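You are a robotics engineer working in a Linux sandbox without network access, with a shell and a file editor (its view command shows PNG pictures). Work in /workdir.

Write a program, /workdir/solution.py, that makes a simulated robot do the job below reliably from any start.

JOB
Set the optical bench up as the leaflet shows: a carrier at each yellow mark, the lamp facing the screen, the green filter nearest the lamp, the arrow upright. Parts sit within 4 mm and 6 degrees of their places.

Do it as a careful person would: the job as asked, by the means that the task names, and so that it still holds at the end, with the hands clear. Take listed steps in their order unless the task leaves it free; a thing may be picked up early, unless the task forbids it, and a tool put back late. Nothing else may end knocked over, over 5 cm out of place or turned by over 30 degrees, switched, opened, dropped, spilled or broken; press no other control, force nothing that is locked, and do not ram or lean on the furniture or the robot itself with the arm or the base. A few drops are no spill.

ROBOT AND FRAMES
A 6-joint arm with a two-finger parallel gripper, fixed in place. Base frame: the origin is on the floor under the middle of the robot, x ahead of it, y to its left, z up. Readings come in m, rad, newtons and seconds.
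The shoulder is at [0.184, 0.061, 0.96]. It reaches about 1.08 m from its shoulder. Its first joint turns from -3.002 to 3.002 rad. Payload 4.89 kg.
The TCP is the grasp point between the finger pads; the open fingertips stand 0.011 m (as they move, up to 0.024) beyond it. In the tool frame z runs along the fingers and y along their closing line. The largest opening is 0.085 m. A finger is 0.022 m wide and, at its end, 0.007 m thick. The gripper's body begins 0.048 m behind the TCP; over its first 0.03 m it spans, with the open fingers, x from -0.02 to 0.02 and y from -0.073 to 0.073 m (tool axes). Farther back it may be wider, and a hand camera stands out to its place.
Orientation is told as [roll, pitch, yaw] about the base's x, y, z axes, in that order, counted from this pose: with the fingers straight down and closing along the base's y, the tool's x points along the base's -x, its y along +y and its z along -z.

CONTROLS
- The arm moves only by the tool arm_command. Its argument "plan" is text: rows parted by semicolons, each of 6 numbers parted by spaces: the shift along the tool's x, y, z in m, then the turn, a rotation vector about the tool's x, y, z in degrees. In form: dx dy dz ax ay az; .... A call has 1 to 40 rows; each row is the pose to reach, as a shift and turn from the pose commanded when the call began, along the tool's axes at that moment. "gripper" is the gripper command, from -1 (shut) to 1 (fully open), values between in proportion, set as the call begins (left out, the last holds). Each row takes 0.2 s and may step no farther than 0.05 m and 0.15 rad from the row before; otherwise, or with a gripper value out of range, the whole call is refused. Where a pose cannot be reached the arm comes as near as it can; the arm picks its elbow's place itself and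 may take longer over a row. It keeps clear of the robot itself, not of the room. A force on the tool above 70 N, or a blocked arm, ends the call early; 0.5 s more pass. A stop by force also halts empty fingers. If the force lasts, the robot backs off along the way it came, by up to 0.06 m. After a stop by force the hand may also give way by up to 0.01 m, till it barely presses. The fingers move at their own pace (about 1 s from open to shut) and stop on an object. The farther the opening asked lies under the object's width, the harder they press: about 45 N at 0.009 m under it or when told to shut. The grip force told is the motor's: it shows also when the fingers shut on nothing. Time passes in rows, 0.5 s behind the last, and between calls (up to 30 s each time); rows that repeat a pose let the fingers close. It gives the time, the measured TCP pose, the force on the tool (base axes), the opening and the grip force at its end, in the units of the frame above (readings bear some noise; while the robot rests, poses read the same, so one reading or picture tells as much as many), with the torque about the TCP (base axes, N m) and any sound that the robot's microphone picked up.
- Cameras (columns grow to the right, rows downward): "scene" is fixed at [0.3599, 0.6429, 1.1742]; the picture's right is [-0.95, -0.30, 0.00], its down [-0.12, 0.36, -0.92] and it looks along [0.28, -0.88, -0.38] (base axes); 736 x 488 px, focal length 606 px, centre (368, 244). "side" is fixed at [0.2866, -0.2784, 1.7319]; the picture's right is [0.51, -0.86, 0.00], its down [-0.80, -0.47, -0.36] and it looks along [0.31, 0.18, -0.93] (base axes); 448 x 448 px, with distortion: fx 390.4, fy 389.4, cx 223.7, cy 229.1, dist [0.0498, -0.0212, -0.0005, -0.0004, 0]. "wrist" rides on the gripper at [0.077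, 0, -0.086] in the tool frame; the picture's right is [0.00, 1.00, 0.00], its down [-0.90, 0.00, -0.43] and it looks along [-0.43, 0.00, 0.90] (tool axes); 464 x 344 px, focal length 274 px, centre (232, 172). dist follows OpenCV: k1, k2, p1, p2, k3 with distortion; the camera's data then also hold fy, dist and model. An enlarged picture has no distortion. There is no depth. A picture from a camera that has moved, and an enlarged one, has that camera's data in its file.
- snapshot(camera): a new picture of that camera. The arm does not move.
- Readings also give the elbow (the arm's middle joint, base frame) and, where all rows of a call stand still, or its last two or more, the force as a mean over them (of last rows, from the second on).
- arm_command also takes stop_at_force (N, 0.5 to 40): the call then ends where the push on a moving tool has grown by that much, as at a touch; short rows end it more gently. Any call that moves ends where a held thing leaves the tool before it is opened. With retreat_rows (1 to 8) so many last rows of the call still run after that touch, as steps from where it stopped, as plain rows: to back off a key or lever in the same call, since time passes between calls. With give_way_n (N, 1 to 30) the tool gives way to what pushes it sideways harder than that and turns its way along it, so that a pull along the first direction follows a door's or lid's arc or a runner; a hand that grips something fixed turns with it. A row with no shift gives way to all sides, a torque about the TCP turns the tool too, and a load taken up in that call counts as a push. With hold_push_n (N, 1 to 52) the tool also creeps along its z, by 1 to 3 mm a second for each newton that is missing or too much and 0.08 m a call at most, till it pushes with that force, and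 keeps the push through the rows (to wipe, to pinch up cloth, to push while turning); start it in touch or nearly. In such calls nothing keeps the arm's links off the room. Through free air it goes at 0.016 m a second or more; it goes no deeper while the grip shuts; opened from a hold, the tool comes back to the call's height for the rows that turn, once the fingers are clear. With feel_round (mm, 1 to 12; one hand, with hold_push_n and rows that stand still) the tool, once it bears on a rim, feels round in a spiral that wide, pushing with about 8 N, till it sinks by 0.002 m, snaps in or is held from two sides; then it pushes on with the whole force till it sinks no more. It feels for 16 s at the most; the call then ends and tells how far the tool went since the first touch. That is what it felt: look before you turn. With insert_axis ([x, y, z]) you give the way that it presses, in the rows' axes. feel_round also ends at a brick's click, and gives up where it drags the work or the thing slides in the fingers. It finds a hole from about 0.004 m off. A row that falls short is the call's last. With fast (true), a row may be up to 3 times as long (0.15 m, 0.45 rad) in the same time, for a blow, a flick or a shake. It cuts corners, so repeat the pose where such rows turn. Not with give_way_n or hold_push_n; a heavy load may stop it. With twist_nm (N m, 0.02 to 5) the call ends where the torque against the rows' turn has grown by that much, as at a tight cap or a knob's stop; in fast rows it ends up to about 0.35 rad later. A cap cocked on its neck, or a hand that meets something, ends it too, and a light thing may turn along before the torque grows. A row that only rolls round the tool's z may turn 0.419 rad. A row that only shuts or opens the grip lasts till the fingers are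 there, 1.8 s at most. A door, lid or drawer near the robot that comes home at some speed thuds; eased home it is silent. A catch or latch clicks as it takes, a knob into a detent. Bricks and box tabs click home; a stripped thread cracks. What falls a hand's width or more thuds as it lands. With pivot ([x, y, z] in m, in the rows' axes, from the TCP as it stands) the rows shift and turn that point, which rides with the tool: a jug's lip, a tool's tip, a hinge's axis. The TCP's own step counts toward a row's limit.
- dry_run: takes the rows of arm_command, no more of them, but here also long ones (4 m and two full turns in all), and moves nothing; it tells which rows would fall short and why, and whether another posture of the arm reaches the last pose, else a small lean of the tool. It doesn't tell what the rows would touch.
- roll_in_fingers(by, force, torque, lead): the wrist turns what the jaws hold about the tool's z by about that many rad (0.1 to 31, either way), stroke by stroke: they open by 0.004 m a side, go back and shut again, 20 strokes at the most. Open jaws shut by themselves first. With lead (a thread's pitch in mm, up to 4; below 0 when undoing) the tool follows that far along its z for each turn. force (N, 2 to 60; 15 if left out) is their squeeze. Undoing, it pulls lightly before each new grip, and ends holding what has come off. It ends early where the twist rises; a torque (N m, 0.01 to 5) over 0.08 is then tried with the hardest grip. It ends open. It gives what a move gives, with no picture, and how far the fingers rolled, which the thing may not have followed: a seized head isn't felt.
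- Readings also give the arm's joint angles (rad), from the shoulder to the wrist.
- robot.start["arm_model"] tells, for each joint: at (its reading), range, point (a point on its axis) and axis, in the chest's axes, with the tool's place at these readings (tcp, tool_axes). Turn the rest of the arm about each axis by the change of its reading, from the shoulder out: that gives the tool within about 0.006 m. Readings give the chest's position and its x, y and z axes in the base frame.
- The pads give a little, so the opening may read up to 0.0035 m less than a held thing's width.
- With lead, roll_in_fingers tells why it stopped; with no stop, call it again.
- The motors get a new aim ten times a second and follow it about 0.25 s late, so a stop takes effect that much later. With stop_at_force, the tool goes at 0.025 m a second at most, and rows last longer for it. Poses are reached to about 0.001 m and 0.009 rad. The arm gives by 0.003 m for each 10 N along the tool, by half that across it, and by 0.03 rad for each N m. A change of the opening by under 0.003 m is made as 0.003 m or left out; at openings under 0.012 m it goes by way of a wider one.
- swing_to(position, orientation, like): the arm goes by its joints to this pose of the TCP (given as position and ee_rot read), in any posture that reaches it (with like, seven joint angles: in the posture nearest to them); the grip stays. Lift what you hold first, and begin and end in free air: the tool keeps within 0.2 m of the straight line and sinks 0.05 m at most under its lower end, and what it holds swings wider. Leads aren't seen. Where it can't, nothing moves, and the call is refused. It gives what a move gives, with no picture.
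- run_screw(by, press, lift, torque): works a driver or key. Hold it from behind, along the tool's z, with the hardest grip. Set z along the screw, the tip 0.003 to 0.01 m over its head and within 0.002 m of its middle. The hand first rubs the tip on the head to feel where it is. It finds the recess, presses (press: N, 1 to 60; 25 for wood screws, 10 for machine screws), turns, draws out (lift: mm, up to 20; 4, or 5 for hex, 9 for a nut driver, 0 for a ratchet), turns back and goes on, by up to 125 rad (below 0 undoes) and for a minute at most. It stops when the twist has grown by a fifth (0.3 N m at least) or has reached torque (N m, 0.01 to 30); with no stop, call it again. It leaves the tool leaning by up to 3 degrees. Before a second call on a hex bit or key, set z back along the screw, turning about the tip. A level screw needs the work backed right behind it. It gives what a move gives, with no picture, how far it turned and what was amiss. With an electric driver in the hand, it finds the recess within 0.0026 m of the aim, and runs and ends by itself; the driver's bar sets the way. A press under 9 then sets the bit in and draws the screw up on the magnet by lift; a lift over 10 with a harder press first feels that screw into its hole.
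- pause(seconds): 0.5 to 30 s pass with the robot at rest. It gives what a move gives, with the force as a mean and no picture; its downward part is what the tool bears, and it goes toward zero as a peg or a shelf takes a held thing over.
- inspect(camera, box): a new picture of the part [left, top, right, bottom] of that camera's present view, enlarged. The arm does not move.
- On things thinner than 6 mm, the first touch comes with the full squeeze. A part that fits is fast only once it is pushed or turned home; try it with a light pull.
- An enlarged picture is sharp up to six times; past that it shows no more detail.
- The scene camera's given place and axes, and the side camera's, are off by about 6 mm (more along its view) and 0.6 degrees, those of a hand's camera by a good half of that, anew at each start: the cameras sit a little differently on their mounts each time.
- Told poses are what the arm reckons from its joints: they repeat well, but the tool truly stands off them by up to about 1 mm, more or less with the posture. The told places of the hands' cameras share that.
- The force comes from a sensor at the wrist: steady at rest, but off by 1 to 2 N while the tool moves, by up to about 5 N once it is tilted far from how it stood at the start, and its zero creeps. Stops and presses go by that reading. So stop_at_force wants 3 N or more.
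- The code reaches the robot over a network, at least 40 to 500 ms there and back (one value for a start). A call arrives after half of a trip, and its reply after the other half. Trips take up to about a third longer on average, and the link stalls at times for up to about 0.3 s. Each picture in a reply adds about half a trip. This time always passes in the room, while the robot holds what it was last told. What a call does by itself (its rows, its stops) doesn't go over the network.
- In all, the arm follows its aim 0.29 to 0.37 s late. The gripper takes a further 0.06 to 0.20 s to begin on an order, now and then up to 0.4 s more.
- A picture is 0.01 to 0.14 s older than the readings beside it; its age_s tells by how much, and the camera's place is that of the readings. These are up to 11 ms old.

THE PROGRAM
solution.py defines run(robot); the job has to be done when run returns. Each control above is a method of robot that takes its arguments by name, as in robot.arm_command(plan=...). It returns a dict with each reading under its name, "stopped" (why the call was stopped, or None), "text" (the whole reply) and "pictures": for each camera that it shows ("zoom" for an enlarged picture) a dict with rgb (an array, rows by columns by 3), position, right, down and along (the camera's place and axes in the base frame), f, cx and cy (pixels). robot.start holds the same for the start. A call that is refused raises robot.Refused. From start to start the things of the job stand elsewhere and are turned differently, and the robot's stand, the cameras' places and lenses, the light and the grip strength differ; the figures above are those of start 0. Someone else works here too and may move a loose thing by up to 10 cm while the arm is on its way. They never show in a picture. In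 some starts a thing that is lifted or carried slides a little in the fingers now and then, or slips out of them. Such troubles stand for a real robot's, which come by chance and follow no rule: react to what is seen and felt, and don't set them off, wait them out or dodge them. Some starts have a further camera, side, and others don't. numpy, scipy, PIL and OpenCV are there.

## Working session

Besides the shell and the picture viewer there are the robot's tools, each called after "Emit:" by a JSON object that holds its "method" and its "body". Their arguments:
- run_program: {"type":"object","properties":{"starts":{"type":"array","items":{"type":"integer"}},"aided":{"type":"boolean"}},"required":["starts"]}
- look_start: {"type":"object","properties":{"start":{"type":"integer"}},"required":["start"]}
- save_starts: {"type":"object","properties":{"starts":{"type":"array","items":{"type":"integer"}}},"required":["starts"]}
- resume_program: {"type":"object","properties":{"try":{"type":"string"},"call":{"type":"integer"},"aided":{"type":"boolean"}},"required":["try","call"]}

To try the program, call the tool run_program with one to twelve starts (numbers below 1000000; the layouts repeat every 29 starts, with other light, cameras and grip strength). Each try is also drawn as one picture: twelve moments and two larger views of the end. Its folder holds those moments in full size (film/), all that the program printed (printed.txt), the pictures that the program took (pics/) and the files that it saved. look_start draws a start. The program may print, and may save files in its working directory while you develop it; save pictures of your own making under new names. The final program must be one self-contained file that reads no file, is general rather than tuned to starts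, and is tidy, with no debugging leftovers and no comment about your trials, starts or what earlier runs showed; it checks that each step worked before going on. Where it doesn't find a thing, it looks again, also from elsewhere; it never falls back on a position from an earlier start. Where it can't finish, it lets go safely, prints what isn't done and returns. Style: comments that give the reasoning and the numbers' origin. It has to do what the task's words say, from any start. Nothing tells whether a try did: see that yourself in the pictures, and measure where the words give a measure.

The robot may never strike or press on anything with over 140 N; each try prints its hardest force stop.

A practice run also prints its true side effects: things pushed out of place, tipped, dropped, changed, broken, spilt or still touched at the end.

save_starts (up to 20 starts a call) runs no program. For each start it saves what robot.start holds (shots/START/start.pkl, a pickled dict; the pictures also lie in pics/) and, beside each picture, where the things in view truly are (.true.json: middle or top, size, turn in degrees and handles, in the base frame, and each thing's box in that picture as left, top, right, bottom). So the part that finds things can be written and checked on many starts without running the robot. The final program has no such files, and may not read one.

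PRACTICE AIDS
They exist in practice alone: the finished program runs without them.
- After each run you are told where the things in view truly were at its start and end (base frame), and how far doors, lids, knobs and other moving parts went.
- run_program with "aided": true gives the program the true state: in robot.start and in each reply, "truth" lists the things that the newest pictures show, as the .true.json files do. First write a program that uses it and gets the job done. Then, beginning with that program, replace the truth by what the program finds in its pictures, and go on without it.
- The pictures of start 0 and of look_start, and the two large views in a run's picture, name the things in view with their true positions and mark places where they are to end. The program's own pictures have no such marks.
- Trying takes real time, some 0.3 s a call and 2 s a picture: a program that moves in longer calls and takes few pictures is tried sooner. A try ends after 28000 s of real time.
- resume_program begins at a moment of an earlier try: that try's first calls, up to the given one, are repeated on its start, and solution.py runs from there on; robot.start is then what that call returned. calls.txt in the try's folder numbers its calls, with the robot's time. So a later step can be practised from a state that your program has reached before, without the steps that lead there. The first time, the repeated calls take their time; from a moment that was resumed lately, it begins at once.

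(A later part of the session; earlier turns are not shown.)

Emit:
{"method": "run_program", "body": {"starts": [0,1,2,3,4,5,6,7,8,9,10,11]}}

```text
start 0: the program ran to its end; ended at 2565 s after 1050 calls; force stops 0; side effects: none; picture: runs/012_start0/film.png
truly, at the start (base frame, m): bench rail middle [0.686, -0.149, 0.757], turned -90.0 degrees; rail carrier middle [0.525, -0.127, 0.762], turned 75.0 degrees; rail carrier middle [0.56, -0.24, 0.762], turned 59.0 degrees; rail carrier middle [0.515, -0.306, 0.762], turned -92.0 degrees; rail carrier middle [0.572, -0.379, 0.762], turned -99.0 degrees; rail carrier middle [0.587, -0.51, 0.762], turned -163.0 degrees; single frame middle [0.805, 0.152, 0.784], turned -90.0 degrees; bench lamp middle [0.879, -0.007, 0.756], turned 12.0 degrees; mounted lens middle [0.805, -0.03, 0.791], turned -90.0 degrees; wide frame middle [0.524, 0.104, 0.784], turned -89.0 degrees; double frame middle [0.646, 0.174, 0.754], turned 21.0 degrees; arrow target middle [0.845, -0.188, 0.771], turned -95.0 degrees; picture screen middle [0.836, -0.283, 0.773], turned -95.0 degrees; aperture plate middle [0.828, -0.377, 0.771], turned -95.0 degrees; colour filter middle [0.822, -0.457, 0.771], turned -95.0 degrees; post holder middle [0.525, 0.048, 0.752], turned -89.0 degrees
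truly, at the end (base frame, m): bench rail middle [0.686, -0.149, 0.757], turned -90.0 degrees; rail carrier middle [0.69, 0.051, 0.784], turned 90.0 degrees; rail carrier middle [0.69, -0.029, 0.784], turned 90.0 degrees; rail carrier middle [0.69, -0.109, 0.784], turned -90.0 degrees; rail carrier middle [0.69, -0.18, 0.784], turned -90.0 degrees; rail carrier middle [0.69, -0.329, 0.784], turned 90.0 degrees; single frame middle [0.69, -0.109, 0.823], turned 180.0 degrees; bench lamp middle [0.69, 0.049, 0.828], turned 0.0 degrees; mounted lens middle [0.69, -0.18, 0.83], turned 0.0 degrees; wide frame middle [0.69, -0.329, 0.823], turned -179.0 degrees; double frame middle [0.691, -0.028, 0.823], turned 180.0 degrees; arrow target middle [0.69, -0.037, 0.852], turned 180.0 degrees; picture screen middle [0.69, -0.329, 0.854], turned -179.0 degrees; aperture plate middle [0.69, -0.109, 0.852], turned 180.0 degrees; colour filter middle [0.69, -0.019, 0.852], turned 180.0 degrees; plate holder middle [0.834, -0.323, 0.748], turned -95.0 degrees
6.2| 331   mis 0.22 [-0.   0.7 -0.3] [-0.2 -0.  -0. ]
2396.2| 331 == carrier 4
2408.8| 331   find carrier 4 v454 0.58 ([0.691, -0.1798, 0.7841], 0)
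2408.8| 331    fit carrier 4 v454 q 0.83 d [ 0. -0.  0.] [ 0.  0. -0.]
2408.8| 331   mis 0.25 [-0.9 -0.3 -0.3] [ 0.4  0.1 -0.1]
2408.8| 331 == carrier 5
2424.1| 332   find carrier 5 v457 0.63 ([0.6905, -0.3292, 0.7842], 0)
2424.1| 332    fit carrier 5 v457 q 0.83 d [ 0.  0. -0.] [0. 0. 0.]
2424.1| 332   mis 0.19 [ 0.2  0.6 -0.3] [ 0.   0.1 -0.1]
2424.1| 332 == lamp
2441.2| 334   find lamp v460 0.92 ([0.6906, 0.0488, 0.8282], 3)
2441.2| 334    fit lamp v460 q 0.87 d [-0.7  0.   0. ] [0.  2.  0.1]
2441.2| 334   mis 0.58 [ 3.4 -0.6  0.5] [-2.5 -2.4 -0.1]
2441.2| 334 == double frame
2453.7| 336   find double frame v463 0.36 ([0.6915, -0.0283, 0.8232], 0)
2453.7| 336    fit double frame v463 q 0.80 d [ 0.  -0.1  0. ] [-0.1 -0.  -0. ]
2453.7| 336   mis 0.08 [ 0.1  0.4 -0.1] [ 0.3 -0.1 -0.3]
2453.7| 336 == single frame
2469.9| 337   find single frame v466 0.70 ([0.6914, -0.1089, 0.8234], 0)
2469.9| 337    fit single frame v466 q 0.85 d [-0. -0.  0.] [-0.  0.  0.]
2469.9| 337   mis 0.08 [-0.3  0.1  0.2] [ 0.1  0.1 -0.2]
2469.9| 337 == lens
2482.7| 338   find lens v469 0.76 ([0.6907, -0.1798, 0.8308], 0)
2482.7| 339    fit lens v469 q 0.79 d [0. 0. 0.] [ 0.  -0.1 -0. ]
2482.7| 339   mis 0.07 [-0.  -0.1  0.1] [-0.2  0.3 -0.2]
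2482.7| 339 == wide frame
2499.7| 340   find wide frame v472 0.57 ([0.6908, -0.3294, 0.8233], 0)
2499.7| 340    fit wide frame v472 q 0.76 d [0. 0. 0.] [ 0.  -0.1  0. ]
2499.7| 340   mis 0.16 [ 0.3 -0.3  0.1] [-0.3 -0.   0.9]
2499.7| 340 == filter
2513.6| 342   find filter v475 0.38 ([0.6915, -0.0187, 0.8523], 0)
2513.6| 342    fit filter v475 q 0.78 d [ 0.  0. -0.] [ 0. -0.  0.]
2513.6| 342   mis 0.13 [ 0.1 -0.7  0.1] [-0.7  0.1  0.2]
2513.6| 342 == arrow
2527.0| 344   find arrow v478 0.25 ([0.6915, -0.0371, 0.8523], 1)
2527.0| 344    fit arrow v478 q 0.76 d [0.1 0.  0.1] [ 0.2 -0.1  0. ]
2527.0| 344   mis 0.20 [-0.3 -0.9  0.1] [-1.1  0.5  0.2]
2527.0| 344 == aperture
2545.4| 345   find aperture v481 0.30 ([0.6913, -0.1084, 0.8526], 0)
2545.4| 345    fit aperture v481 q 0.71 d [ 0.   0.1 -0.1] [ 0.2 -0.1 -0.1]
2545.4| 345   mis 0.16 [-0.   0.8  0.1] [ 0.3 -0.2 -0. ]
2545.4| 345 == screen
2560.6| 346   find screen v484 0.64 ([0.6912, -0.3292, 0.8543], 0)
2560.6| 346    fit screen v484 q 0.77 d [-0.1 -0.1 -0.1] [-0.1  0.  -0. ]
2560.6| 346   mis 0.09 [ 0.2  0.1 -0.2] [ 0.3  0.1 -0.1]
2564.9| 347 END

start 1: the simulator could not run this start; take another

start 2: the simulator could not run this start; take another

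start 3: the program ran to its end; ended at 4131 s after 1948 calls; force stops 0; side effects: none; picture: runs/012_start3/film.png
truly, at the start (base frame, m): bench rail middle [0.648, -0.142, 0.757], turned -91.0 degrees; rail carrier middle [0.491, -0.1, 0.762], turned -29.0 degrees; rail carrier middle [0.48, -0.316, 0.762], turned -76.0 degrees; rail carrier middle [0.542, -0.255, 0.762], turned -175.0 degrees; rail carrier middle [0.555, -0.461, 0.762], turned -157.0 degrees; rail carrier middle [0.678, -0.49, 0.762], turned 62.0 degrees; single frame middle [0.755, 0.152, 0.784], turned -90.0 degrees; bench lamp middle [0.834, 0.009, 0.756], turned -8.0 degrees; mounted lens middle [0.755, -0.03, 0.791], turned -90.0 degrees; wide frame middle [0.529, 0.102, 0.784], turned -96.0 degrees; double frame middle [0.611, 0.277, 0.754], turned -134.0 degrees; arrow target middle [0.766, -0.12, 0.771], turned -87.0 degrees; picture screen middle [0.771, -0.215, 0.773], turned -87.0 degrees; aperture plate middle [0.775, -0.31, 0.771], turned -87.0 degrees; colour filter middle [0.781, -0.389, 0.771], turned -87.0 degrees; post holder middle [0.523, 0.046, 0.752], turned -96.0 degrees
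truly, at the end (base frame, m): bench rail middle [0.648, -0.142, 0.757], turned -91.0 degrees; rail carrier middle [0.655, 0.058, 0.784], turned -91.0 degrees; rail carrier middle [0.653, -0.102, 0.784], turned -91.0 degrees; rail carrier middle [0.654, -0.022, 0.784], turned 89.0 degrees; rail carrier middle [0.652, -0.172, 0.784], turned 89.0 degrees; rail carrier middle [0.649, -0.322, 0.784], turned 89.0 degrees; single frame middle [0.653, -0.102, 0.823], turned 179.0 degrees; bench lamp middle [0.655, 0.055, 0.828], turned -1.0 degrees; mounted lens middle [0.652, -0.172, 0.83], turned -1.0 degrees; wide frame middle [0.649, -0.322, 0.823], turned 179.0 degrees; double frame middle [0.655, -0.022, 0.823], turned 179.0 degrees; arrow target middle [0.655, -0.031, 0.852], turned 179.0 degrees; picture screen middle [0.649, -0.321, 0.854], turned 179.0 degrees; aperture plate middle [0.653, -0.102, 0.852], turned 179.0 degrees; colour filter middle [0.655, -0.013, 0.852], turned 179.0 degrees; plate holder middle [0.774, -0.255, 0.748], turned -87.0 degrees
36 q 0.78 d [-0.  -0.1  0. ] [0.1 1.9 0. ]
3378.4| 501   find arrow v739 0.19 ([0.6547, -0.0995, 0.7546], 96)
3438.4| 510   find arrow v756 0.24 ([0.6554, -0.0644, 0.7418], 90)
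3456.0| 512   find arrow v759 0.15 ([0.6547, -0.064, 0.7421], 90)
3516.5| 521   find arrow v776 0.26 ([0.6544, -0.0315, 0.8525], 0)
3537.1| 523   find arrow v779 0.21 ([0.6541, -0.0313, 0.8527], 1)
3595.1| 532   find arrow v796 0.31 ([0.6542, -0.0314, 0.8526], 1)
3614.8| 533   find arrow v799 0.26 ([0.6571, 0.0204, 0.7418], 90)
3614.8| 533    fit arrow v799 q 0.69 d [ 0.3 -0.1 -0.1] [0.2 2.6 1.2]
arrow: the arrow is not to be found
3623.8| 534   find arrow v802 0.23 ([0.6548, -0.0264, 0.7427], 89)
3682.3| 543   find arrow v819 0.32 ([0.6536, -0.0313, 0.8526], 1)
3699.4| 545   find arrow v822 0.20 ([0.6539, -0.0313, 0.8526], 1)
3757.6| 553   find arrow v839 0.18 ([0.6542, -0.0314, 0.8526], 1)
3773.9| 554   find arrow v842 0.29 ([0.6572, 0.0203, 0.7418], 90)
3773.9| 554    fit arrow v842 q 0.77 d [ 0.1 -0.1 -0.1] [0.2 3.5 0.9]
3782.9| 555   find arrow v845 0.27 ([0.654, -0.031, 0.7419], 91)
3782.9| 555    fit arrow v845 q 0.68 d [-0.2  0.   0.7] [-0.1 -1.7 -1.6]
3790.4| 556   find arrow v848 0.07 ([0.6553, -0.0311, 0.7472], 98)
3849.4| 566   find arrow v865 0.21 ([0.6544, -0.0314, 0.8522], 1)
3868.6| 568   find arrow v868 0.22 ([0.6539, -0.0313, 0.8524], 1)
arrow: the arrow is not to be found
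3916.3| 576   find arrow v882 0.16 ([0.6659, -0.0641, 0.743], 91)
3934.9| 578   find arrow v885 0.23 ([0.6534, -0.1042, 0.7434], 92)
3994.1| 587   find arrow v902 0.27 ([0.654, -0.031, 0.8527], 1)
4014.2| 589   find arrow v905 0.41 ([0.6532, -0.0991, 0.7418], 87)
4014.2| 589    fit arrow v905 q 0.82 d [-0. -0.  0.] [0.1 1.8 0. ]
4023.2| 590   find arrow v908 0.16 ([0.6516, -0.1041, 0.7426], 88)
4084.0| 600   find arrow v925 0.18 ([0.6541, -0.0314, 0.8527], 0)
4102.4| 601   find arrow v928 0.27 ([0.6541, -0.0314, 0.8529], 1)
4102.4| 601    fit arrow v928 q 0.80 d [0.  0.1 0.1] [ 0.2 -0.1  0. ]
4102.4| 601   mis 0.32 [-0.6 -1.4  0.3] [-0.6  0.  -0. ]
4102.4| 601 == aperture
4114.0| 603   find aperture v931 0.27 ([0.6527, -0.1028, 0.8528], 0)
4114.0| 603    fit aperture v931 q 0.73 d [-0.  -0.2 -0.1] [-0.4  0.   0.1]
4114.0| 603   mis 0.10 [ 0.  -0.3  0.4] [-0.5  0.1  0.4]
4114.0| 603 == screen
4127.0| 604   find screen v934 0.50 ([0.6484, -0.3225, 0.8547], 0)
4127.0| 604    fit screen v934 q 0.78 d [-0.  0. -0.] [-0.  0.  0.]
4127.0| 604   mis 0.14 [ 0.4  0.3 -0.4] [ 0.5 -0.1  0. ]
4130.6| 604 END

start 4: the simulator could not run this start; take another

start 5: the simulator could not run this start; take another

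start 6: the program ran to its end; ended at 7566 s after 3073 calls; force stops 0; side effects: none; picture: runs/012_start6/film.png
truly, at the start (base frame, m): bench rail middle [0.741, -0.052, 0.757], turned -90.0 degrees; rail carrier middle [0.562, 0.04, 0.762], turned -76.0 degrees; rail carrier middle [0.59, -0.052, 0.762], turned -148.0 degrees; rail carrier middle [0.65, -0.147, 0.762], turned 82.0 degrees; rail carrier middle [0.609, -0.262, 0.762], turned -7.0 degrees; rail carrier middle [0.626, -0.391, 0.762], turned 99.0 degrees; single frame middle [0.874, 0.291, 0.784], turned -94.0 degrees; bench lamp middle [0.864, 0.2, 0.789], turned -94.0 degrees; mounted lens middle [0.86, 0.11, 0.791], turned -94.0 degrees; wide frame middle [0.629, 0.262, 0.784], turned -89.0 degrees; double frame middle [0.689, 0.292, 0.754], turned 6.0 degrees; arrow target middle [0.843, -0.106, 0.771], turned -90.0 degrees; picture screen middle [0.843, -0.201, 0.773], turned -90.0 degrees; aperture plate middle [0.842, -0.296, 0.771], turned -90.0 degrees; colour filter middle [0.844, -0.376, 0.771], turned -90.0 degrees
truly, at the end (base frame, m): bench rail middle [0.741, -0.052, 0.757], turned -90.0 degrees; rail carrier middle [0.746, 0.147, 0.784], turned 90.0 degrees; rail carrier middle [0.746, 0.069, 0.784], turned 89.0 degrees; rail carrier middle [0.746, -0.011, 0.784], turned 90.0 degrees; rail carrier middle [0.745, -0.081, 0.784], turned -90.0 degrees; rail carrier middle [0.744, -0.231, 0.784], turned 89.0 degrees; single frame middle [0.746, -0.01, 0.823], turned 179.0 degrees; bench lamp middle [0.746, 0.145, 0.828], turned 0.0 degrees; mounted lens middle [0.745, -0.081, 0.83], turned 180.0 degrees; wide frame middle [0.744, -0.231, 0.823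], turned 179.0 degrees; double frame middle [0.746, 0.069, 0.823], turned 179.0 degrees; arrow target middle [0.746, 0.06, 0.852], turned 179.0 degrees; picture screen middle [0.744, -0.23, 0.854], turned 179.0 degrees; aperture plate middle [0.746, -0.01, 0.852], turned 179.0 degrees; colour filter middle [0.746, 0.078, 0.852], turned 179.0 degrees
.8| 888   find arrow v1282 0.20 ([0.7962, 0.5563, 0.7718], 27)
6558.7| 889   find arrow v1285 0.17 ([0.785, 0.594, 0.7512], 90)
6628.1| 901   find arrow v1302 0.14 ([0.7469, 0.0612, 0.8529], 1)
6706.8| 913   find arrow v1319 0.17 ([0.7469, 0.061, 0.8525], 0)
6732.1| 914   find arrow v1322 0.16 ([0.7469, 0.0607, 0.8526], 0)
6806.1| 927   find arrow v1339 0.20 ([0.7468, 0.0611, 0.8527], 1)
6828.8| 929   find arrow v1342 0.17 ([0.7467, 0.0608, 0.8527], 0)
arrow: the arrow is not to be found
6884.9| 936   find arrow v1356 0.16 ([0.747, 0.0609, 0.8527], 1)
6903.9| 938   find arrow v1359 0.17 ([0.7545, 0.0254, 0.7423], 90)
6978.4| 948   find arrow v1376 0.26 ([0.7468, 0.0607, 0.8528], 0)
6997.4| 950   find arrow v1379 0.17 ([0.752, 0.0262, 0.7422], 90)
7071.4| 961   find arrow v1396 0.17 ([0.7468, 0.0611, 0.8529], 0)
7092.1| 962   find arrow v1399 0.16 ([0.7467, 0.0607, 0.8526], 0)
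7164.1| 975   find arrow v1416 0.23 ([0.7468, 0.0606, 0.8529], 0)
7186.6| 977   find arrow v1419 0.21 ([0.7496, 0.1209, 0.7421], 90)
7259.9| 989   find arrow v1436 0.27 ([0.7469, 0.0611, 0.8528], 1)
7281.2| 990   find arrow v1439 0.15 ([0.7469, 0.0609, 0.8524], 0)
7354.2|1003   find arrow v1456 0.20 ([0.7467, 0.061, 0.8528], 1)
7375.8|1005   find arrow v1459 0.18 ([0.7468, 0.0608, 0.8525], 0)
arrow: the arrow is not to be found
7430.7|1014   find arrow v1473 0.17 ([0.747, 0.0611, 0.8528], 1)
7451.4|1015   find arrow v1476 0.16 ([0.7467, 0.0608, 0.8529], 0)
7524.9|1027   find arrow v1493 0.22 ([0.7468, 0.0608, 0.853], 0)
7545.8|1029   find arrow v1496 0.18 ([0.7468, 0.0608, 0.8527], 0)
on.py", line 1845, in fit
    self.examine(part)
    ~~~~~~~~~~~~^^^^^^
  File "solution.py", line 1640, in examine
    self.look_for(thing, expected)
    ~~~~~~~~~~~~~^^^^^^^^^^^^^^^^^
  File "solution.py", line 1629, in look_for
    views = self.overview()
  File "solution.py", line 1584, in overview
    views.append(self.arm.picture())
                 ~~~~~~~~~~~~~~~~^^
  File "solution.py", line 1490, in picture
    return self.view(self.robot.inspect(camera="wrist", box=box)["pictures"]["zoom"])
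           ~~~~~~~~~^^^^^^^^^^^^^^^^^^^^^^^^^^^^^^^^^^^^^^^^^^^^^^^^^^^^^^^^^^^^^^^^^
  File "solution.py", line 1885, in g
    if after: after(self, r, *a, **k)
              ~~~~~^^^^^^^^^^^^^^^^^^
  File "solution.py", line 1899, in _view
    if _n[0] > 1500: raise SystemError('too many pictures')
                     ^^^^^^^^^^^^^^^^^^^^^^^^^^^^^^^^^^^^^^
SystemError: too many pictures

7564.5|1029 END

start 7: the program ran to its end; ended at 6427 s after 2590 calls; force stops 0; side effects: none; picture: runs/012_start7/film.png
truly, at the start (base frame, m): bench rail middle [0.636, -0.132, 0.757], turned -93.0 degrees; rail carrier middle [0.494, -0.233, 0.762], turned 5.0 degrees; rail carrier middle [0.51, -0.316, 0.762], turned 68.0 degrees; rail carrier middle [0.465, -0.44, 0.762], turned -151.0 degrees; rail carrier middle [0.668, -0.47, 0.762], turned -152.0 degrees; rail carrier middle [0.478, -0.508, 0.762], turned 177.0 degrees; single frame middle [0.769, 0.073, 0.784], turned -97.0 degrees; bench lamp middle [0.814, -0.047, 0.756], turned 67.0 degrees; mounted lens middle [0.748, -0.108, 0.791], turned -97.0 degrees; wide frame middle [0.512, 0.108, 0.784], turned -97.0 degrees; double frame middle [0.496, -0.128, 0.754], turned 33.0 degrees; arrow target middle [0.767, -0.221, 0.771], turned -78.0 degrees; picture screen middle [0.788, -0.314, 0.773], turned -78.0 degrees; aperture plate middle [0.808, -0.407, 0.771], turned -78.0 degrees; colour filter middle [0.827, -0.484, 0.771], turned -78.0 degrees; post holder middle [0.506, 0.053, 0.752], turned -97.0 degrees
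truly, at the end (base frame, m): bench rail middle [0.636, -0.132, 0.757], turned -93.0 degrees; rail carrier middle [0.54, -0.095, 0.757], turned 160.0 degrees; rail carrier middle [0.505, -0.295, 0.762], turned 42.0 degrees; rail carrier middle [0.513, -0.38, 0.762], turned -179.0 degrees; rail carrier middle [0.721, -0.456, 0.762], turned -132.0 degrees; rail carrier middle [0.503, -0.468, 0.762], turned 157.0 degrees; single frame middle [0.769, 0.073, 0.784], turned -96.0 degrees; bench lamp middle [0.814, -0.047, 0.756], turned 68.0 degrees; mounted lens middle [0.749, -0.105, 0.792], turned -96.0 degrees; wide frame middle [0.511, 0.109, 0.784], turned -98.0 degrees; double frame middle [0.495, -0.131, 0.754], turned 31.0 degrees; arrow target middle [0.767, -0.221, 0.771], turned -78.0 degrees; picture screen middle [0.788, -0.314, 0.773], turned -78.0 degrees; aperture plate middle [0.808, -0.407, 0.771], turned -78.0 degrees; colour filter middle [0.827, -0.484, 0.771], turned -78.0 degrees
 q 0.76 d [-0. -0. -0.] [ 0.  0. -0.]
6339.6| 520   plan 0.6 rank 0.6 w 22 lean 0 0 room 0.008 0.008 direct
6343.7| 520    fit carrier 5 v1043 q 0.82 d [-0.4 -0.2 -0.1] [-0.2 -0.2  0. ]
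6347.7| 520    fit carrier 5 v1044 q 0.80 d [-0.1  0.1 -0. ] [-0.  -0.2  0. ]
6347.7| 520    settle [-0.4  0.3  0.2] [ 0.1  0.2 -0.2]
6350.4| 520    jaws 13.0 -> 21.9 28N [-0.6, -0.6, 0.8]
6353.4| 520    held v1045 q 0.84 [-1.1  1.5  1.4] [-0.8  1.5 -0.4] SLID 2.8 1.7
6359.0| 521    held v1046 q 0.83 [-1.3  1.7  1.7] [-0.5  1.6 -0.4] 
6359.0| 521    fit rail v1046 q 0.17 d [-0.  -0.2 -0. ] [0. 0. 0.]
carrier 5: the rail is no longer where it was
6361.7| 521    jaws 13.0 -> 21.9 28N [-0.6, -0.6, -0.7]
6366.9| 522    held v1047 q 0.84 [-1.1  1.7  1.5] [-0.6  1.5 -0.5] 
6372.1| 522    STOP stopped in row 15: F [-0.8, -0.3, -0.2] []
6374.2| 522    jaws 30.0 -> 30.3 0N [-0.9, -0.4, -0.2]
6387.2| 522   find carrier 5 v1050 0.61 ([0.5032, -0.4643, 0.7619], 0)
6387.2| 522    fit carrier 5 v1050 q 0.74 d [ 0.  0. -0.] [0.  0.1 0. ]
6387.2| 522   plan 0.6 rank 0.6 w 22 lean 0 0 room 0.008 0.008 direct
6391.3| 523    fit carrier 5 v1051 q 0.83 d [-0.3 -0.3 -0.1] [-0.2 -0.2 -0.1]
6395.1| 523    fit carrier 5 v1052 q 0.82 d [ 0.   0.1 -0.1] [ 0.  -0.2 -0. ]
6395.1| 523    settle [-0.1  0.5 -0. ] [0.  0.5 0.1]
6397.7| 523    jaws 13.0 -> 21.9 30N [-0.4, -0.5, 0.8]
6400.8| 523    held v1053 q 0.83 [-1.6  1.5  2. ] [-0.8  1.4 -0.5] SLID 3.3 1.9
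6406.4| 524    held v1054 q 0.84 [-1.5  1.6  1.9] [-0.6  1.4 -0.6] 
6406.4| 524    fit rail v1054 q 0.17 d [-0.  -0.2 -0. ] [0. 0. 0.]
carrier 5: the rail is no longer where it was
6409.4| 524    jaws 13.0 -> 21.9 30N [-0.7, -0.5, -0.5]
6414.4| 525    held v1055 q 0.84 [-1.2  1.7  1.5] [-0.6  1.1 -0.5] SLID 1.1 0.3
6419.8| 525    STOP stopped in row 16: F [-0.5, -0.8, 0.7] []
6421.3| 525    jaws 30.0 -> 30.3 0N [-0.5, -0.6, 0.4]
Not done: the carrier 1 is not at its place.
Not done: the carrier 2 is not at its place.
Not done: the carrier 3 is not at its place.
Not done: the carrier 4 is not at its place.
Not done: the carrier 5 is not at its place.
Not done: the lamp is not at its place.
Not done: the double frame is not at its place.
Not done: the single frame is not at its place.
Not done: the lens is not at its place.
Not done: the wide frame is not at its place.
Not done: the filter is not at its place.
Not done: the arrow is not at its place.
Not done: the aperture is not at its place.
Not done: the screen is not at its place.
6427.2| 525 END

start 8: the simulator could not run this start; take another

start 9: the program ran to its end; ended at 6888 s after 3234 calls; force stops 0; side effects: none; picture: runs/012_start9/film.png
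truly, at the start (base frame, m): bench rail middle [0.646, -0.057, 0.757], turned -87.0 degrees; rail carrier middle [0.536, -0.09, 0.762], turned -85.0 degrees; rail carrier middle [0.522, -0.163, 0.762], turned -148.0 degrees; rail carrier middle [0.543, -0.289, 0.762], turned -115.0 degrees; rail carrier middle [0.473, -0.367, 0.762], turned 8.0 degrees; rail carrier middle [0.657, -0.357, 0.762], turned -153.0 degrees; single frame middle [0.783, 0.184, 0.784], turned -97.0 degrees; bench lamp middle [0.815, -0.029, 0.765], turned 136.0 degrees; mounted lens middle [0.761, 0.003, 0.791], turned -97.0 degrees; wide frame middle [0.501, 0.123, 0.784], turned -82.0 degrees; double frame middle [0.665, 0.295, 0.754], turned 55.0 degrees; arrow target middle [0.757, -0.123, 0.771], turned -89.0 degrees; picture screen middle [0.759, -0.218, 0.773], turned -89.0 degrees; aperture plate middle [0.761, -0.313, 0.771], turned -89.0 degrees; colour filter middle [0.764, -0.393, 0.771], turned -89.0 degrees; post holder middle [0.508, 0.068, 0.752], turned -82.0 degrees
truly, at the end (base frame, m): bench rail middle [0.646, -0.057, 0.757], turned -87.0 degrees; rail carrier middle [0.564, -0.056, 0.762], turned -86.0 degrees; rail carrier middle [0.645, 0.062, 0.784], turned 93.0 degrees; rail carrier middle [0.648, -0.018, 0.784], turned -87.0 degrees; rail carrier middle [0.658, -0.237, 0.784], turned -87.0 degrees; rail carrier middle [0.652, -0.086, 0.784], turned -88.0 degrees; single frame middle [0.649, -0.018, 0.823], turned -177.0 degrees; bench lamp middle [0.815, -0.029, 0.765], turned 136.0 degrees; mounted lens middle [0.689, -0.043, 0.772], turned -175.0 degrees; wide frame middle [0.658, -0.237, 0.823], turned -177.0 degrees; double frame middle [0.645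, 0.063, 0.823], turned 3.0 degrees; arrow target middle [0.646, 0.054, 0.852], turned -177.0 degrees; picture screen middle [0.658, -0.236, 0.854], turned -177.0 degrees; aperture plate middle [0.649, -0.017, 0.852], turned -177.0 degrees; colour filter middle [0.645, 0.072, 0.852], turned -177.0 degrees; post holder middle [0.772, 0.092, 0.752], turned -97.0 degrees
74, 0.7843], 1)
6740.2| 920    fit carrier 4 v1463 q 0.81 d [ 0. -0.  0.] [-0.  -0.2  0.1]
6740.2| 920   mis 0.18 [-0.3  0.5 -0. ] [ 1.  -0.2 -0.4]
6740.2| 925   NO PLAN
lens: no grip on the lens is free
6756.2| 926   find lens v1466 0.56 ([0.6887, -0.0442, 0.7726], 103)
6756.2| 926    fit lens v1466 q 0.72 d [ 0.  0. -0.] [ 0.  -0.1  0. ]
6756.2| 926 == carrier 4
6766.3| 927   find carrier 4 v1469 0.55 ([0.6516, -0.0874, 0.7845], 1)
6766.3| 927    fit carrier 4 v1469 q 0.80 d [ 0. -0.  0.] [-0.  -0.2  0.1]
6766.3| 927   mis 0.19 [-0.3  0.5  0.1] [ 1.  -0.1 -0.5]
6766.3| 931   NO PLAN
lens: no grip on the lens is free
6781.7| 932   find lens v1472 0.54 ([0.6887, -0.0443, 0.7725], 103)
6781.7| 932    fit lens v1472 q 0.71 d [-0.  0. -0.] [ 0.1 -0.1  0. ]
6781.7| 932 == carrier 4
6791.9| 932   find carrier 4 v1475 0.57 ([0.6514, -0.0873, 0.7846], 1)
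6791.9| 933    fit carrier 4 v1475 q 0.84 d [ 0. -0. -0.] [ 0.  -0.2  0.1]
6791.9| 933   mis 0.13 [-0.4  0.2  0.2] [ 0.7 -0.2 -0.3]
6791.9| 936   NO PLAN
lens: no grip on the lens is free
6791.9| 936 == wide frame
6809.1| 937   find wide frame v1478 0.62 ([0.6582, -0.2372, 0.8238], 0)
6809.1| 937    fit wide frame v1478 q 0.74 d [0.1 0.  0. ] [ 0.  -0.1 -0. ]
6809.1| 937   mis 0.14 [0.3 0.1 0.5] [-0.2 -0.2  0.1]
6809.1| 937 == filter
6821.4| 939   find filter v1481 0.31 ([0.645, 0.0706, 0.8527], 0)
6821.4| 939    fit filter v1481 q 0.75 d [ 0.  -0.   0.2] [ 0.  -0.  -0.1]
6821.4| 939   mis 0.17 [-0.6  0.1  0.1] [ 0.1 -0.2 -0. ]
6821.4| 939 == arrow
6831.7| 941   find arrow v1484 0.23 ([0.6452, 0.0532, 0.8519], 1)
^^^^^^^^^^^^^^^^
  File "solution.py", line 1632, in look_for
    views += self.close_ups(thing, patch.reshape(-1, 3), 3, 0.3)
             ~~~~~~~~~~~~~~^^^^^^^^^^^^^^^^^^^^^^^^^^^^^^^^^^^^^
  File "solution.py", line 1595, in close_ups
    views.append(self.arm.picture(middle + 1.15 * (points - middle)))
                 ~~~~~~~~~~~~~~~~^^^^^^^^^^^^^^^^^^^^^^^^^^^^^^^^^^^
  File "solution.py", line 1490, in picture
    return self.view(self.robot.inspect(camera="wrist", box=box)["pictures"]["zoom"])
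           ~~~~~~~~~^^^^^^^^^^^^^^^^^^^^^^^^^^^^^^^^^^^^^^^^^^^^^^^^^^^^^^^^^^^^^^^^^
  File "solution.py", line 1885, in g
    if after: after(self, r, *a, **k)
              ~~~~~^^^^^^^^^^^^^^^^^^
  File "solution.py", line 1899, in _view
    if _n[0] > 1500: raise SystemError('too many pictures')
                     ^^^^^^^^^^^^^^^^^^^^^^^^^^^^^^^^^^^^^^
SystemError: too many pictures

6887.4| 942 END

start 10: the program ran to its end; ended at 1369 s after 559 calls; force stops 0; side effects: none; picture: runs/012_start10/film.png
truly, at the start (base frame, m): bench rail middle [0.646, -0.133, 0.757], turned -90.0 degrees; rail carrier middle [0.552, -0.119, 0.762], turned 90.0 degrees; rail carrier middle [0.464, -0.212, 0.762], turned 28.0 degrees; rail carrier middle [0.501, -0.287, 0.762], turned 166.0 degrees; rail carrier middle [0.543, -0.387, 0.762], turned 9.0 degrees; rail carrier middle [0.475, -0.49, 0.762], turned -82.0 degrees; single frame middle [0.752, 0.153, 0.784], turned -91.0 degrees; bench lamp middle [0.833, 0.074, 0.756], turned -93.0 degrees; mounted lens middle [0.749, -0.029, 0.791], turned -91.0 degrees; wide frame middle [0.511, 0.178, 0.784], turned -78.0 degrees; double frame middle [0.548, -0.032, 0.754], turned -41.0 degrees; arrow target middle [0.8, -0.157, 0.771], turned -86.0 degrees; picture screen middle [0.807, -0.252, 0.773], turned -86.0 degrees; aperture plate middle [0.814, -0.347, 0.771], turned -86.0 degrees; colour filter middle [0.822, -0.427, 0.771], turned -86.0 degrees; post holder middle [0.75, 0.061, 0.752], turned -91.0 degrees
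truly, at the end (base frame, m): bench rail middle [0.646, -0.133, 0.757], turned -90.0 degrees; rail carrier middle [0.648, 0.067, 0.784], turned 90.0 degrees; rail carrier middle [0.648, -0.013, 0.784], turned -90.0 degrees; rail carrier middle [0.649, -0.093, 0.784], turned 90.0 degrees; rail carrier middle [0.65, -0.163, 0.784], turned -89.0 degrees; rail carrier middle [0.651, -0.313, 0.784], turned -90.0 degrees; single frame middle [0.649, -0.094, 0.823], turned -179.0 degrees; bench lamp middle [0.647, 0.065, 0.828], turned 0.0 degrees; mounted lens middle [0.65, -0.163, 0.83], turned 1.0 degrees; wide frame middle [0.651, -0.313, 0.823], turned -179.0 degrees; double frame middle [0.648, -0.013, 0.823], turned -179.0 degrees; arrow target middle [0.649, -0.022, 0.852], turned -179.0 degrees; picture screen middle [0.652, -0.313, 0.854], turned -179.0 degrees; aperture plate middle [0.65, -0.094, 0.852], turned -179.0 degrees; colour filter middle [0.648, -0.004, 0.852], turned -179.0 degrees; plate holder middle [0.81, -0.292, 0.748], turned -86.0 degrees
1 -0.1]
1205.0| 194   mis 0.16 [-0.7  0.5  0.1] [ 0.5  0.4 -0.2]
1205.0| 194 == carrier 4
1218.6| 195   find carrier 4 v213 0.63 ([0.6507, -0.1635, 0.7847], 0)
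1218.6| 195    fit carrier 4 v213 q 0.87 d [ 0. -0.  0.] [-0.  0. -0.]
1218.6| 195   mis 0.13 [-0.2 -0.2  0.4] [0.2 0.2 0.1]
1218.6| 195 == carrier 5
1236.0| 197   find carrier 5 v216 0.43 ([0.6514, -0.3136, 0.7846], 0)
1236.0| 197    fit carrier 5 v216 q 0.85 d [-0.  -0.   0.1] [ 0.3 -0.   0.1]
1236.0| 197   mis 0.15 [-0.2  0.2  0.5] [-0.1 -0.2 -0.4]
1236.0| 197 == lamp
1254.0| 198   find lamp v219 0.88 ([0.6478, 0.0643, 0.828], 2)
1254.0| 199    fit lamp v219 q 0.89 d [-0. -0. -0.] [-0.   0.1  0. ]
1254.0| 199   mis 0.35 [ 0.3 -0.3 -0. ] [-2.1 -0.1 -0.1]
1254.0| 199 == double frame
1271.1| 200   find double frame v222 0.44 ([0.6489, -0.0135, 0.8234], 0)
1271.1| 200    fit double frame v222 q 0.85 d [ 0. -0. -0.] [ 0.  -0.1  0. ]
1271.1| 200   mis 0.10 [-0.  -0.1 -0.2] [-0.   0.2  0.6]
1271.1| 200 == single frame
1285.0| 201   find single frame v225 0.67 ([0.6497, -0.0942, 0.8235], 0)
1285.0| 201    fit single frame v225 q 0.85 d [-0. -0. -0.] [ 0. -0. -0.]
1285.0| 201   mis 0.09 [-0.1  0.3  0. ] [-0.  -0.  -0.1]
1285.0| 201 == lens
1297.2| 202   find lens v228 0.77 ([0.6505, -0.1639, 0.8308], 0)
1297.2| 203    fit lens v228 q 0.87 d [-0. -0. -0.] [-0.  0. -0.]
1297.2| 203   mis 0.18 [ 0.2  0.3 -0.5] [-0.1  0.   0.1]
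1297.2| 203 == wide frame
1311.4| 203   find wide frame v231 0.66 ([0.6516, -0.3132, 0.8237], 0)
1311.4| 204    fit wide frame v231 q 0.87 d [-0.  0. -0.] [-0. -0. -0.]
1311.4| 204   mis 0.11 [-0.2 -0.4 -0. ] [-0. -0.  0.]
1311.4| 204 == filter
1324.7| 205   find filter v234 0.38 ([0.6483, -0.004, 0.8523], 0)
1324.7| 205    fit filter v234 q 0.87 d [-0.  0. -0.] [ 0.1  0.1 -0. ]
1324.7| 205   mis 0.13 [ 0.4 -0.5 -0.2] [-0.2 -0.3 -0.1]
1324.7| 205 == arrow
1337.4| 206   find arrow v237 0.28 ([0.6492, -0.0225, 0.8524], 0)
1337.4| 206    fit arrow v237 q 0.78 d [0.  0.1 0. ] [ 0.3 -0.1  0. ]
1337.4| 206   mis 0.13 [-0.3 -0.6 -0.1] [-0.5 -0.1 -0.1]
1337.4| 206 == aperture
1351.6| 207   find aperture v240 0.33 ([0.65, -0.094, 0.8526], 0)
1351.6| 207    fit aperture v240 q 0.78 d [ 0.   0.1 -0.1] [ 0.2 -0.   0. ]
1351.6| 207   mis 0.10 [ 0.2  0.5 -0.1] [ 0.2 -0.   0.1]
1351.6| 207 == screen
1364.8| 208   find screen v243 0.49 ([0.652, -0.3134, 0.8543], 1)
1364.8| 208    fit screen v243 q 0.82 d [ 0. -0. -0.] [-0. -0. -0.]
1364.8| 208   mis 0.16 [-0.4  0.6 -0.5] [0.7 0.  0.1]
1368.5| 208 END

start 11: the program ran to its end; ended at 2756 s after 1273 calls; force stops 0; side effects: none; picture: runs/012_start11/film.png
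truly, at the start (base frame, m): bench rail middle [0.7, -0.143, 0.757], turned -90.0 degrees; rail carrier middle [0.524, -0.212, 0.762], turned 160.0 degrees; rail carrier middle [0.559, -0.144, 0.762], turned 39.0 degrees; rail carrier middle [0.59, -0.315, 0.762], turned -174.0 degrees; rail carrier middle [0.571, -0.424, 0.762], turned 159.0 degrees; rail carrier middle [0.708, -0.448, 0.762], turned -163.0 degrees; single frame middle [0.861, 0.171, 0.784], turned -101.0 degrees; bench lamp middle [0.841, 0.082, 0.789], turned -101.0 degrees; mounted lens middle [0.827, -0.007, 0.791], turned -101.0 degrees; wide frame middle [0.54, 0.13, 0.784], turned -99.0 degrees; double frame middle [0.635, 0.239, 0.754], turned 91.0 degrees; arrow target middle [0.802, -0.134, 0.771], turned -83.0 degrees; picture screen middle [0.814, -0.228, 0.773], turned -83.0 degrees; aperture plate middle [0.826, -0.323, 0.771], turned -83.0 degrees; colour filter middle [0.837, -0.402, 0.771], turned -83.0 degrees; post holder middle [0.532, 0.075, 0.752], turned -99.0 degrees
truly, at the end (base frame, m): bench rail middle [0.7, -0.143, 0.757], turned -90.0 degrees; rail carrier middle [0.703, -0.021, 0.784], turned 90.0 degrees; rail carrier middle [0.703, 0.058, 0.784], turned -90.0 degrees; rail carrier middle [0.703, -0.102, 0.784], turned 90.0 degrees; rail carrier middle [0.704, -0.172, 0.784], turned 90.0 degrees; rail carrier middle [0.705, -0.322, 0.784], turned 90.0 degrees; single frame middle [0.704, -0.102, 0.823], turned -180.0 degrees; bench lamp middle [0.703, 0.056, 0.828], turned 0.0 degrees; mounted lens middle [0.704, -0.173, 0.83], turned -180.0 degrees; wide frame middle [0.705, -0.321, 0.823], turned -180.0 degrees; double frame middle [0.703, -0.021, 0.823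], turned -180.0 degrees; arrow target middle [0.704, -0.029, 0.852], turned -180.0 degrees; picture screen middle [0.814, -0.228, 0.773], turned -83.0 degrees; aperture plate middle [0.826, -0.323, 0.771], turned -83.0 degrees; colour filter middle [0.703, -0.011, 0.852], turned -180.0 degrees; post holder middle [0.532, 0.075, 0.752], turned -99.0 degrees
.9| 299    fit arrow v383 q 0.78 d [-0.1 -0.3 -0.2] [0.1 0.2 0.4]
1817.9| 300   find arrow v386 0.23 ([0.7036, 0.0172, 0.7424], 81)
1880.7| 310   find arrow v403 0.14 ([0.8781, 0.4949, 0.7436], 91)
1958.0| 322   find arrow v420 0.25 ([0.7045, -0.0305, 0.8529], 3)
1984.3| 323   find arrow v423 0.23 ([0.7047, -0.0291, 0.8528], 0)
2043.9| 333   find arrow v440 0.14 ([0.6569, 0.4925, 0.7511], 89)
2113.7| 343   find arrow v457 0.17 ([0.777, 0.4947, 0.7451], 90)
2137.7| 344   find arrow v460 0.18 ([0.8353, 0.4948, 0.7416], 90)
arrow: the arrow is not to be found
2184.1| 353   find arrow v474 0.21 ([0.7042, -0.0306, 0.8526], 3)
2204.8| 355   find arrow v477 0.21 ([0.7047, 0.0263, 0.7909], 88)
2263.7| 366   find arrow v494 0.29 ([0.7046, -0.0305, 0.8526], 3)
2292.2| 368   find arrow v497 0.18 ([0.7048, -0.0304, 0.8529], 2)
2354.2| 380   find arrow v514 0.17 ([0.7693, 0.4951, 0.7429], 89)
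2389.4| 382   find arrow v517 0.24 ([0.7991, 0.476, 0.7624], 90)
2445.0| 393   find arrow v534 0.18 ([0.7042, -0.0305, 0.8525], 3)
2471.5| 394   find arrow v537 0.18 ([0.7045, -0.0302, 0.853], 2)
2530.1| 404   find arrow v554 0.17 ([0.9573, 0.493, 0.7505], 85)
2550.5| 405   find arrow v556 0.13 ([0.957, 0.493, 0.7479], 88)
2608.2| 412   find arrow v573 0.15 ([0.7842, 0.4948, 0.7423], 89)
2624.4| 413   find arrow v576 0.19 ([0.8398, 0.4948, 0.742], 90)
arrow: the arrow is not to be found
2669.4| 423   find arrow v590 0.18 ([0.7042, -0.0305, 0.8525], 3)
2697.2| 425   find arrow v593 0.16 ([0.7047, -0.0304, 0.853], 2)
2755.7| 436   find arrow v610 0.15 ([1.0795, -0.5403, 0.7926], 38)
core = scene.find(thing, views, expected)
               ~~~~~~~~~~^^^^^^^^^^^^^^^^^^^^^^^^
  File "solution.py", line 1884, in g
    r = f(self, *a, **k)
  File "solution.py", line 1101, in find
    found = [(None, 0) if thing.pose is None else judged(thing.pose, thing.play, 1.1)]
                                                  ~~~~~~^^^^^^^^^^^^^^^^^^^^^^^^^^^^^
  File "solution.py", line 1095, in judged
    T, quality = refine(shape, T, views, solids, play, blurs=(2, 1.3, 0.8, 0.5))
                 ~~~~~~^^^^^^^^^^^^^^^^^^^^^^^^^^^^^^^^^^^^^^^^^^^^^^^^^^^^^^^^^
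  File "solution.py", line 1905, in refine
    U, q = _refine(shape, T, views, solids, play, *a, **k)
           ~~~~~~~^^^^^^^^^^^^^^^^^^^^^^^^^^^^^^^^^^^^^^^^
  File "solution.py", line 552, in refine
    found = np.concatenate([m.misses(T, 0.5 * MM)[1] for m in matches])
ValueError: need at least one array to concatenate

2755.7| 436 END
```

```bash
cd /workdir; ls runs | grep 012; du -sh runs; df -h . | tail -1; cat > st.sh <<'EOF'
#!/bin/bash
# summary of troubles in a run
for d in runs/$1_start*; do echo "#### $d $(tail -1 $d/printed.txt)"; grep -nE "SLID [0-9.]+ |^[a-zA-Z]|STOP [^s]|STOP stopped in row [0-9]+: [^F]|SOUND|gone|NO PLAN" $d/printed.txt | awk '{ if (match($0,/SLID [0-9.]+ [0-9.]+/)) { split(substr($0,RSTART,RLENGTH),a," "); if (a[2]<2 && a[3]<2.5) next } print substr($0,1,210) }' | head -${2:-25}; done
EOF
chmod +x st.sh; ./st.sh 012 22
```

```text
012_start0
012_start1
012_start10
012_start11
012_start2
012_start3
012_start4
012_start5
012_start6
012_start7
012_start8
012_start9
2.8G	runs
/dev/vda        252G  4.3G   77G   6% /
#### runs/012_start0 2564.9| 347 END
29: 159.2| 109    STOP stopped in row 7: the held thing left the tool; the commanded pose is now the measured one [0.2, 0.7, -0.1] []
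30:carrier 1: the carrier 1 did not come up
142: 595.6| 142    held v107 q 0.81 [-0.  -0.7  6. ] [ 0.  -0.2  0.1] SLID 5.8 0.3
242:1001.1| 181    held v169 q 0.82 [ 0.4 -1.   0.7] [-3.3 -0.   1.5] SLID 0.7 3.2
288:1161.6| 193    held v196 q 0.88 [ 0.9 -0.5  5.6] [-0.  -1.4  0.3] SLID 5.4 1.6
430:arrow: the arrow is not to be found
#### runs/012_start1   65.4|  13   gone leaflet
3:  65.4|  13   gone leaflet
#### runs/012_start10 1368.5| 208 END
3:  67.2|  54   gone leaflet
71: 255.2| 123    held v49 q 0.88 [0.5 0.1 4.5] [ 0.1 -0.1  0. ] SLID 4.3 0.2
298:1046.0| 184    held v183 q 0.81 [ 1.5 -0.2  4.6] [-0.3 -1.2 -0.3] SLID 4.6 1.3
#### runs/012_start11 2755.7| 436 END
50: 206.5| 114    held v38 q 0.86 [-0.3  0.8  2.4] [-0.1 -0.4 -0.2] SLID 2.4 0.4
293:arrow: the arrow is not to be found
304:arrow: the arrow is not to be found
315:arrow: the arrow is not to be found
328:arrow: the arrow is not to be found
332:core = scene.find(thing, views, expected)
347:ValueError: need at least one array to concatenate
#### runs/012_start2   78.5|  53   find rack v14 0.56 ([0.7442, -0.2789, 0.7486], 0)
#### runs/012_start3 4130.6| 604 END
3:  64.9|  52   gone leaflet
415:arrow: the arrow is not to be found
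428:arrow: the arrow is not to be found
505:arrow: the arrow is not to be found
519:arrow: the arrow is not to be found
532:arrow: the arrow is not to be found
544:arrow: the arrow is not to be found
#### runs/012_start4 
#### runs/012_start5   38.3|   8   find leaflet v14 0.53 ([1.0548, -0.1979, 0.8751], 0)
#### runs/012_start6 7564.5|1029 END
104:carrier 5: the carrier 5 is no longer where it was
219: 865.8| 180   NO PLAN
220:lens: no grip on the lens is free
229:lens: the lens is no longer where it was
236: 932.5| 190   NO PLAN
237:lens: no grip on the lens is free
244: 965.0| 193   NO PLAN
245:lens: no grip on the lens is free
252: 993.9| 197   NO PLAN
253:lens: no grip on the lens is free
260:1021.8| 200   NO PLAN
261:lens: no grip on the lens is free
268:1050.2| 203   NO PLAN
269:lens: no grip on the lens is free
276:1079.3| 206   NO PLAN
277:lens: no grip on the lens is free
284:1107.3| 210   NO PLAN
285:lens: no grip on the lens is free
354:arrow: no free way
355:arrow: no free way
356:arrow: no free way
357:arrow: no free way
#### runs/012_start7 6427.2| 525 END
32:carrier 1: the rail is no longer where it was
47:carrier 1: the rail is no longer where it was
49: 220.8| 117    STOP stopped in row 8: the held thing left the tool; the commanded pose is now the measured one [-0.2, -0.1, -0.1] []
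50:carrier 1: the arm was stopped on its way
63:carrier 1: the rail is no longer where it was
78:carrier 1: the rail is no longer where it was
93:carrier 1: the rail is no longer where it was
108:carrier 1: the rail is no longer where it was
120: 550.4| 142    held v90 q 0.90 [1.  2.  0.4] [ 0.4 -0.3 -0.2] SLID 2.2 0.4
123:carrier 1: the rail is no longer where it was
138:carrier 1: the rail is no longer where it was
150: 665.9| 151    held v106 q 0.89 [ 0.7  1.8 -0.5] [-0.  -0.6 -0.1] SLID 2.2 0.5
153:carrier 1: the rail is no longer where it was
156: 687.2| 153    held v108 q 0.85 [ 2.1  1.9 -0.1] [-0.  -4.9 -0.2] SLID 1.0 4.4
163:carrier 2: the carrier 2 is no longer where it was
171: 744.5| 156    held v118 q 0.83 [ 1.4  1.7 13.4] [-0.4  0.1 -0.5] SLID 13.2 0.6
172: 751.4| 157    held v119 q 0.85 [ 1.6  1.8 15.8] [-0.1 -0.1 -0.4] SLID 2.3 0.4
174:carrier 2: the rail is no longer where it was
189:carrier 2: the rail is no longer where it was
201: 848.6| 162    held v134 q 0.84 [0.4 1.7 2.9] [-0.3 -1.1 -0.3] SLID 3.0 1.0
204:carrier 2: the rail is no longer where it was
219:carrier 2: the rail is no longer where it was
#### runs/012_start8   66.4|  12   gone leaflet
3:  66.4|  12   gone leaflet
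#### runs/012_start9 6887.4| 942 END
32:carrier 1: the rail is no longer where it was
47:carrier 1: the rail is no longer where it was
62:carrier 1: the rail is no longer where it was
77:carrier 1: the rail is no longer where it was
92:carrier 1: the rail is no longer where it was
107:carrier 1: the rail is no longer where it was
122:carrier 1: the rail is no longer where it was
137:carrier 1: the rail is no longer where it was
152:carrier 1: the rail is no longer where it was
248:carrier 1: the rail is no longer where it was
263:carrier 1: the rail is no longer where it was
278:carrier 1: the rail is no longer where it was
280: 907.6| 164    held v163 q 0.86 [ 0.6 -0.3  3.5] [ 0.  -0.2  0.1] SLID 3.2 0.3
293:carrier 1: the rail is no longer where it was
308:carrier 1: the rail is no longer where it was
323:carrier 1: the rail is no longer where it was
338:carrier 1: the rail is no longer where it was
340:1098.9| 174    held v195 q 0.85 [ 0.1 -0.2  5.4] [ 0.1 -0.1  0. ] SLID 5.1 0.4
350:1132.0| 175    STOP stopped in row 7: the held thing left the tool; the commanded pose is now the measured one [-1.8, -0.2, -0.5] []
351:carrier 1: the carrier 1 did not come up
364:carrier 1: the rail is no longer where it was
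429:1459.0| 209    held v263 q 0.77 [ 0.9 -0.9 -0.2] [-5.7 -0.7  2.4] SLID 1.1 6.2
```

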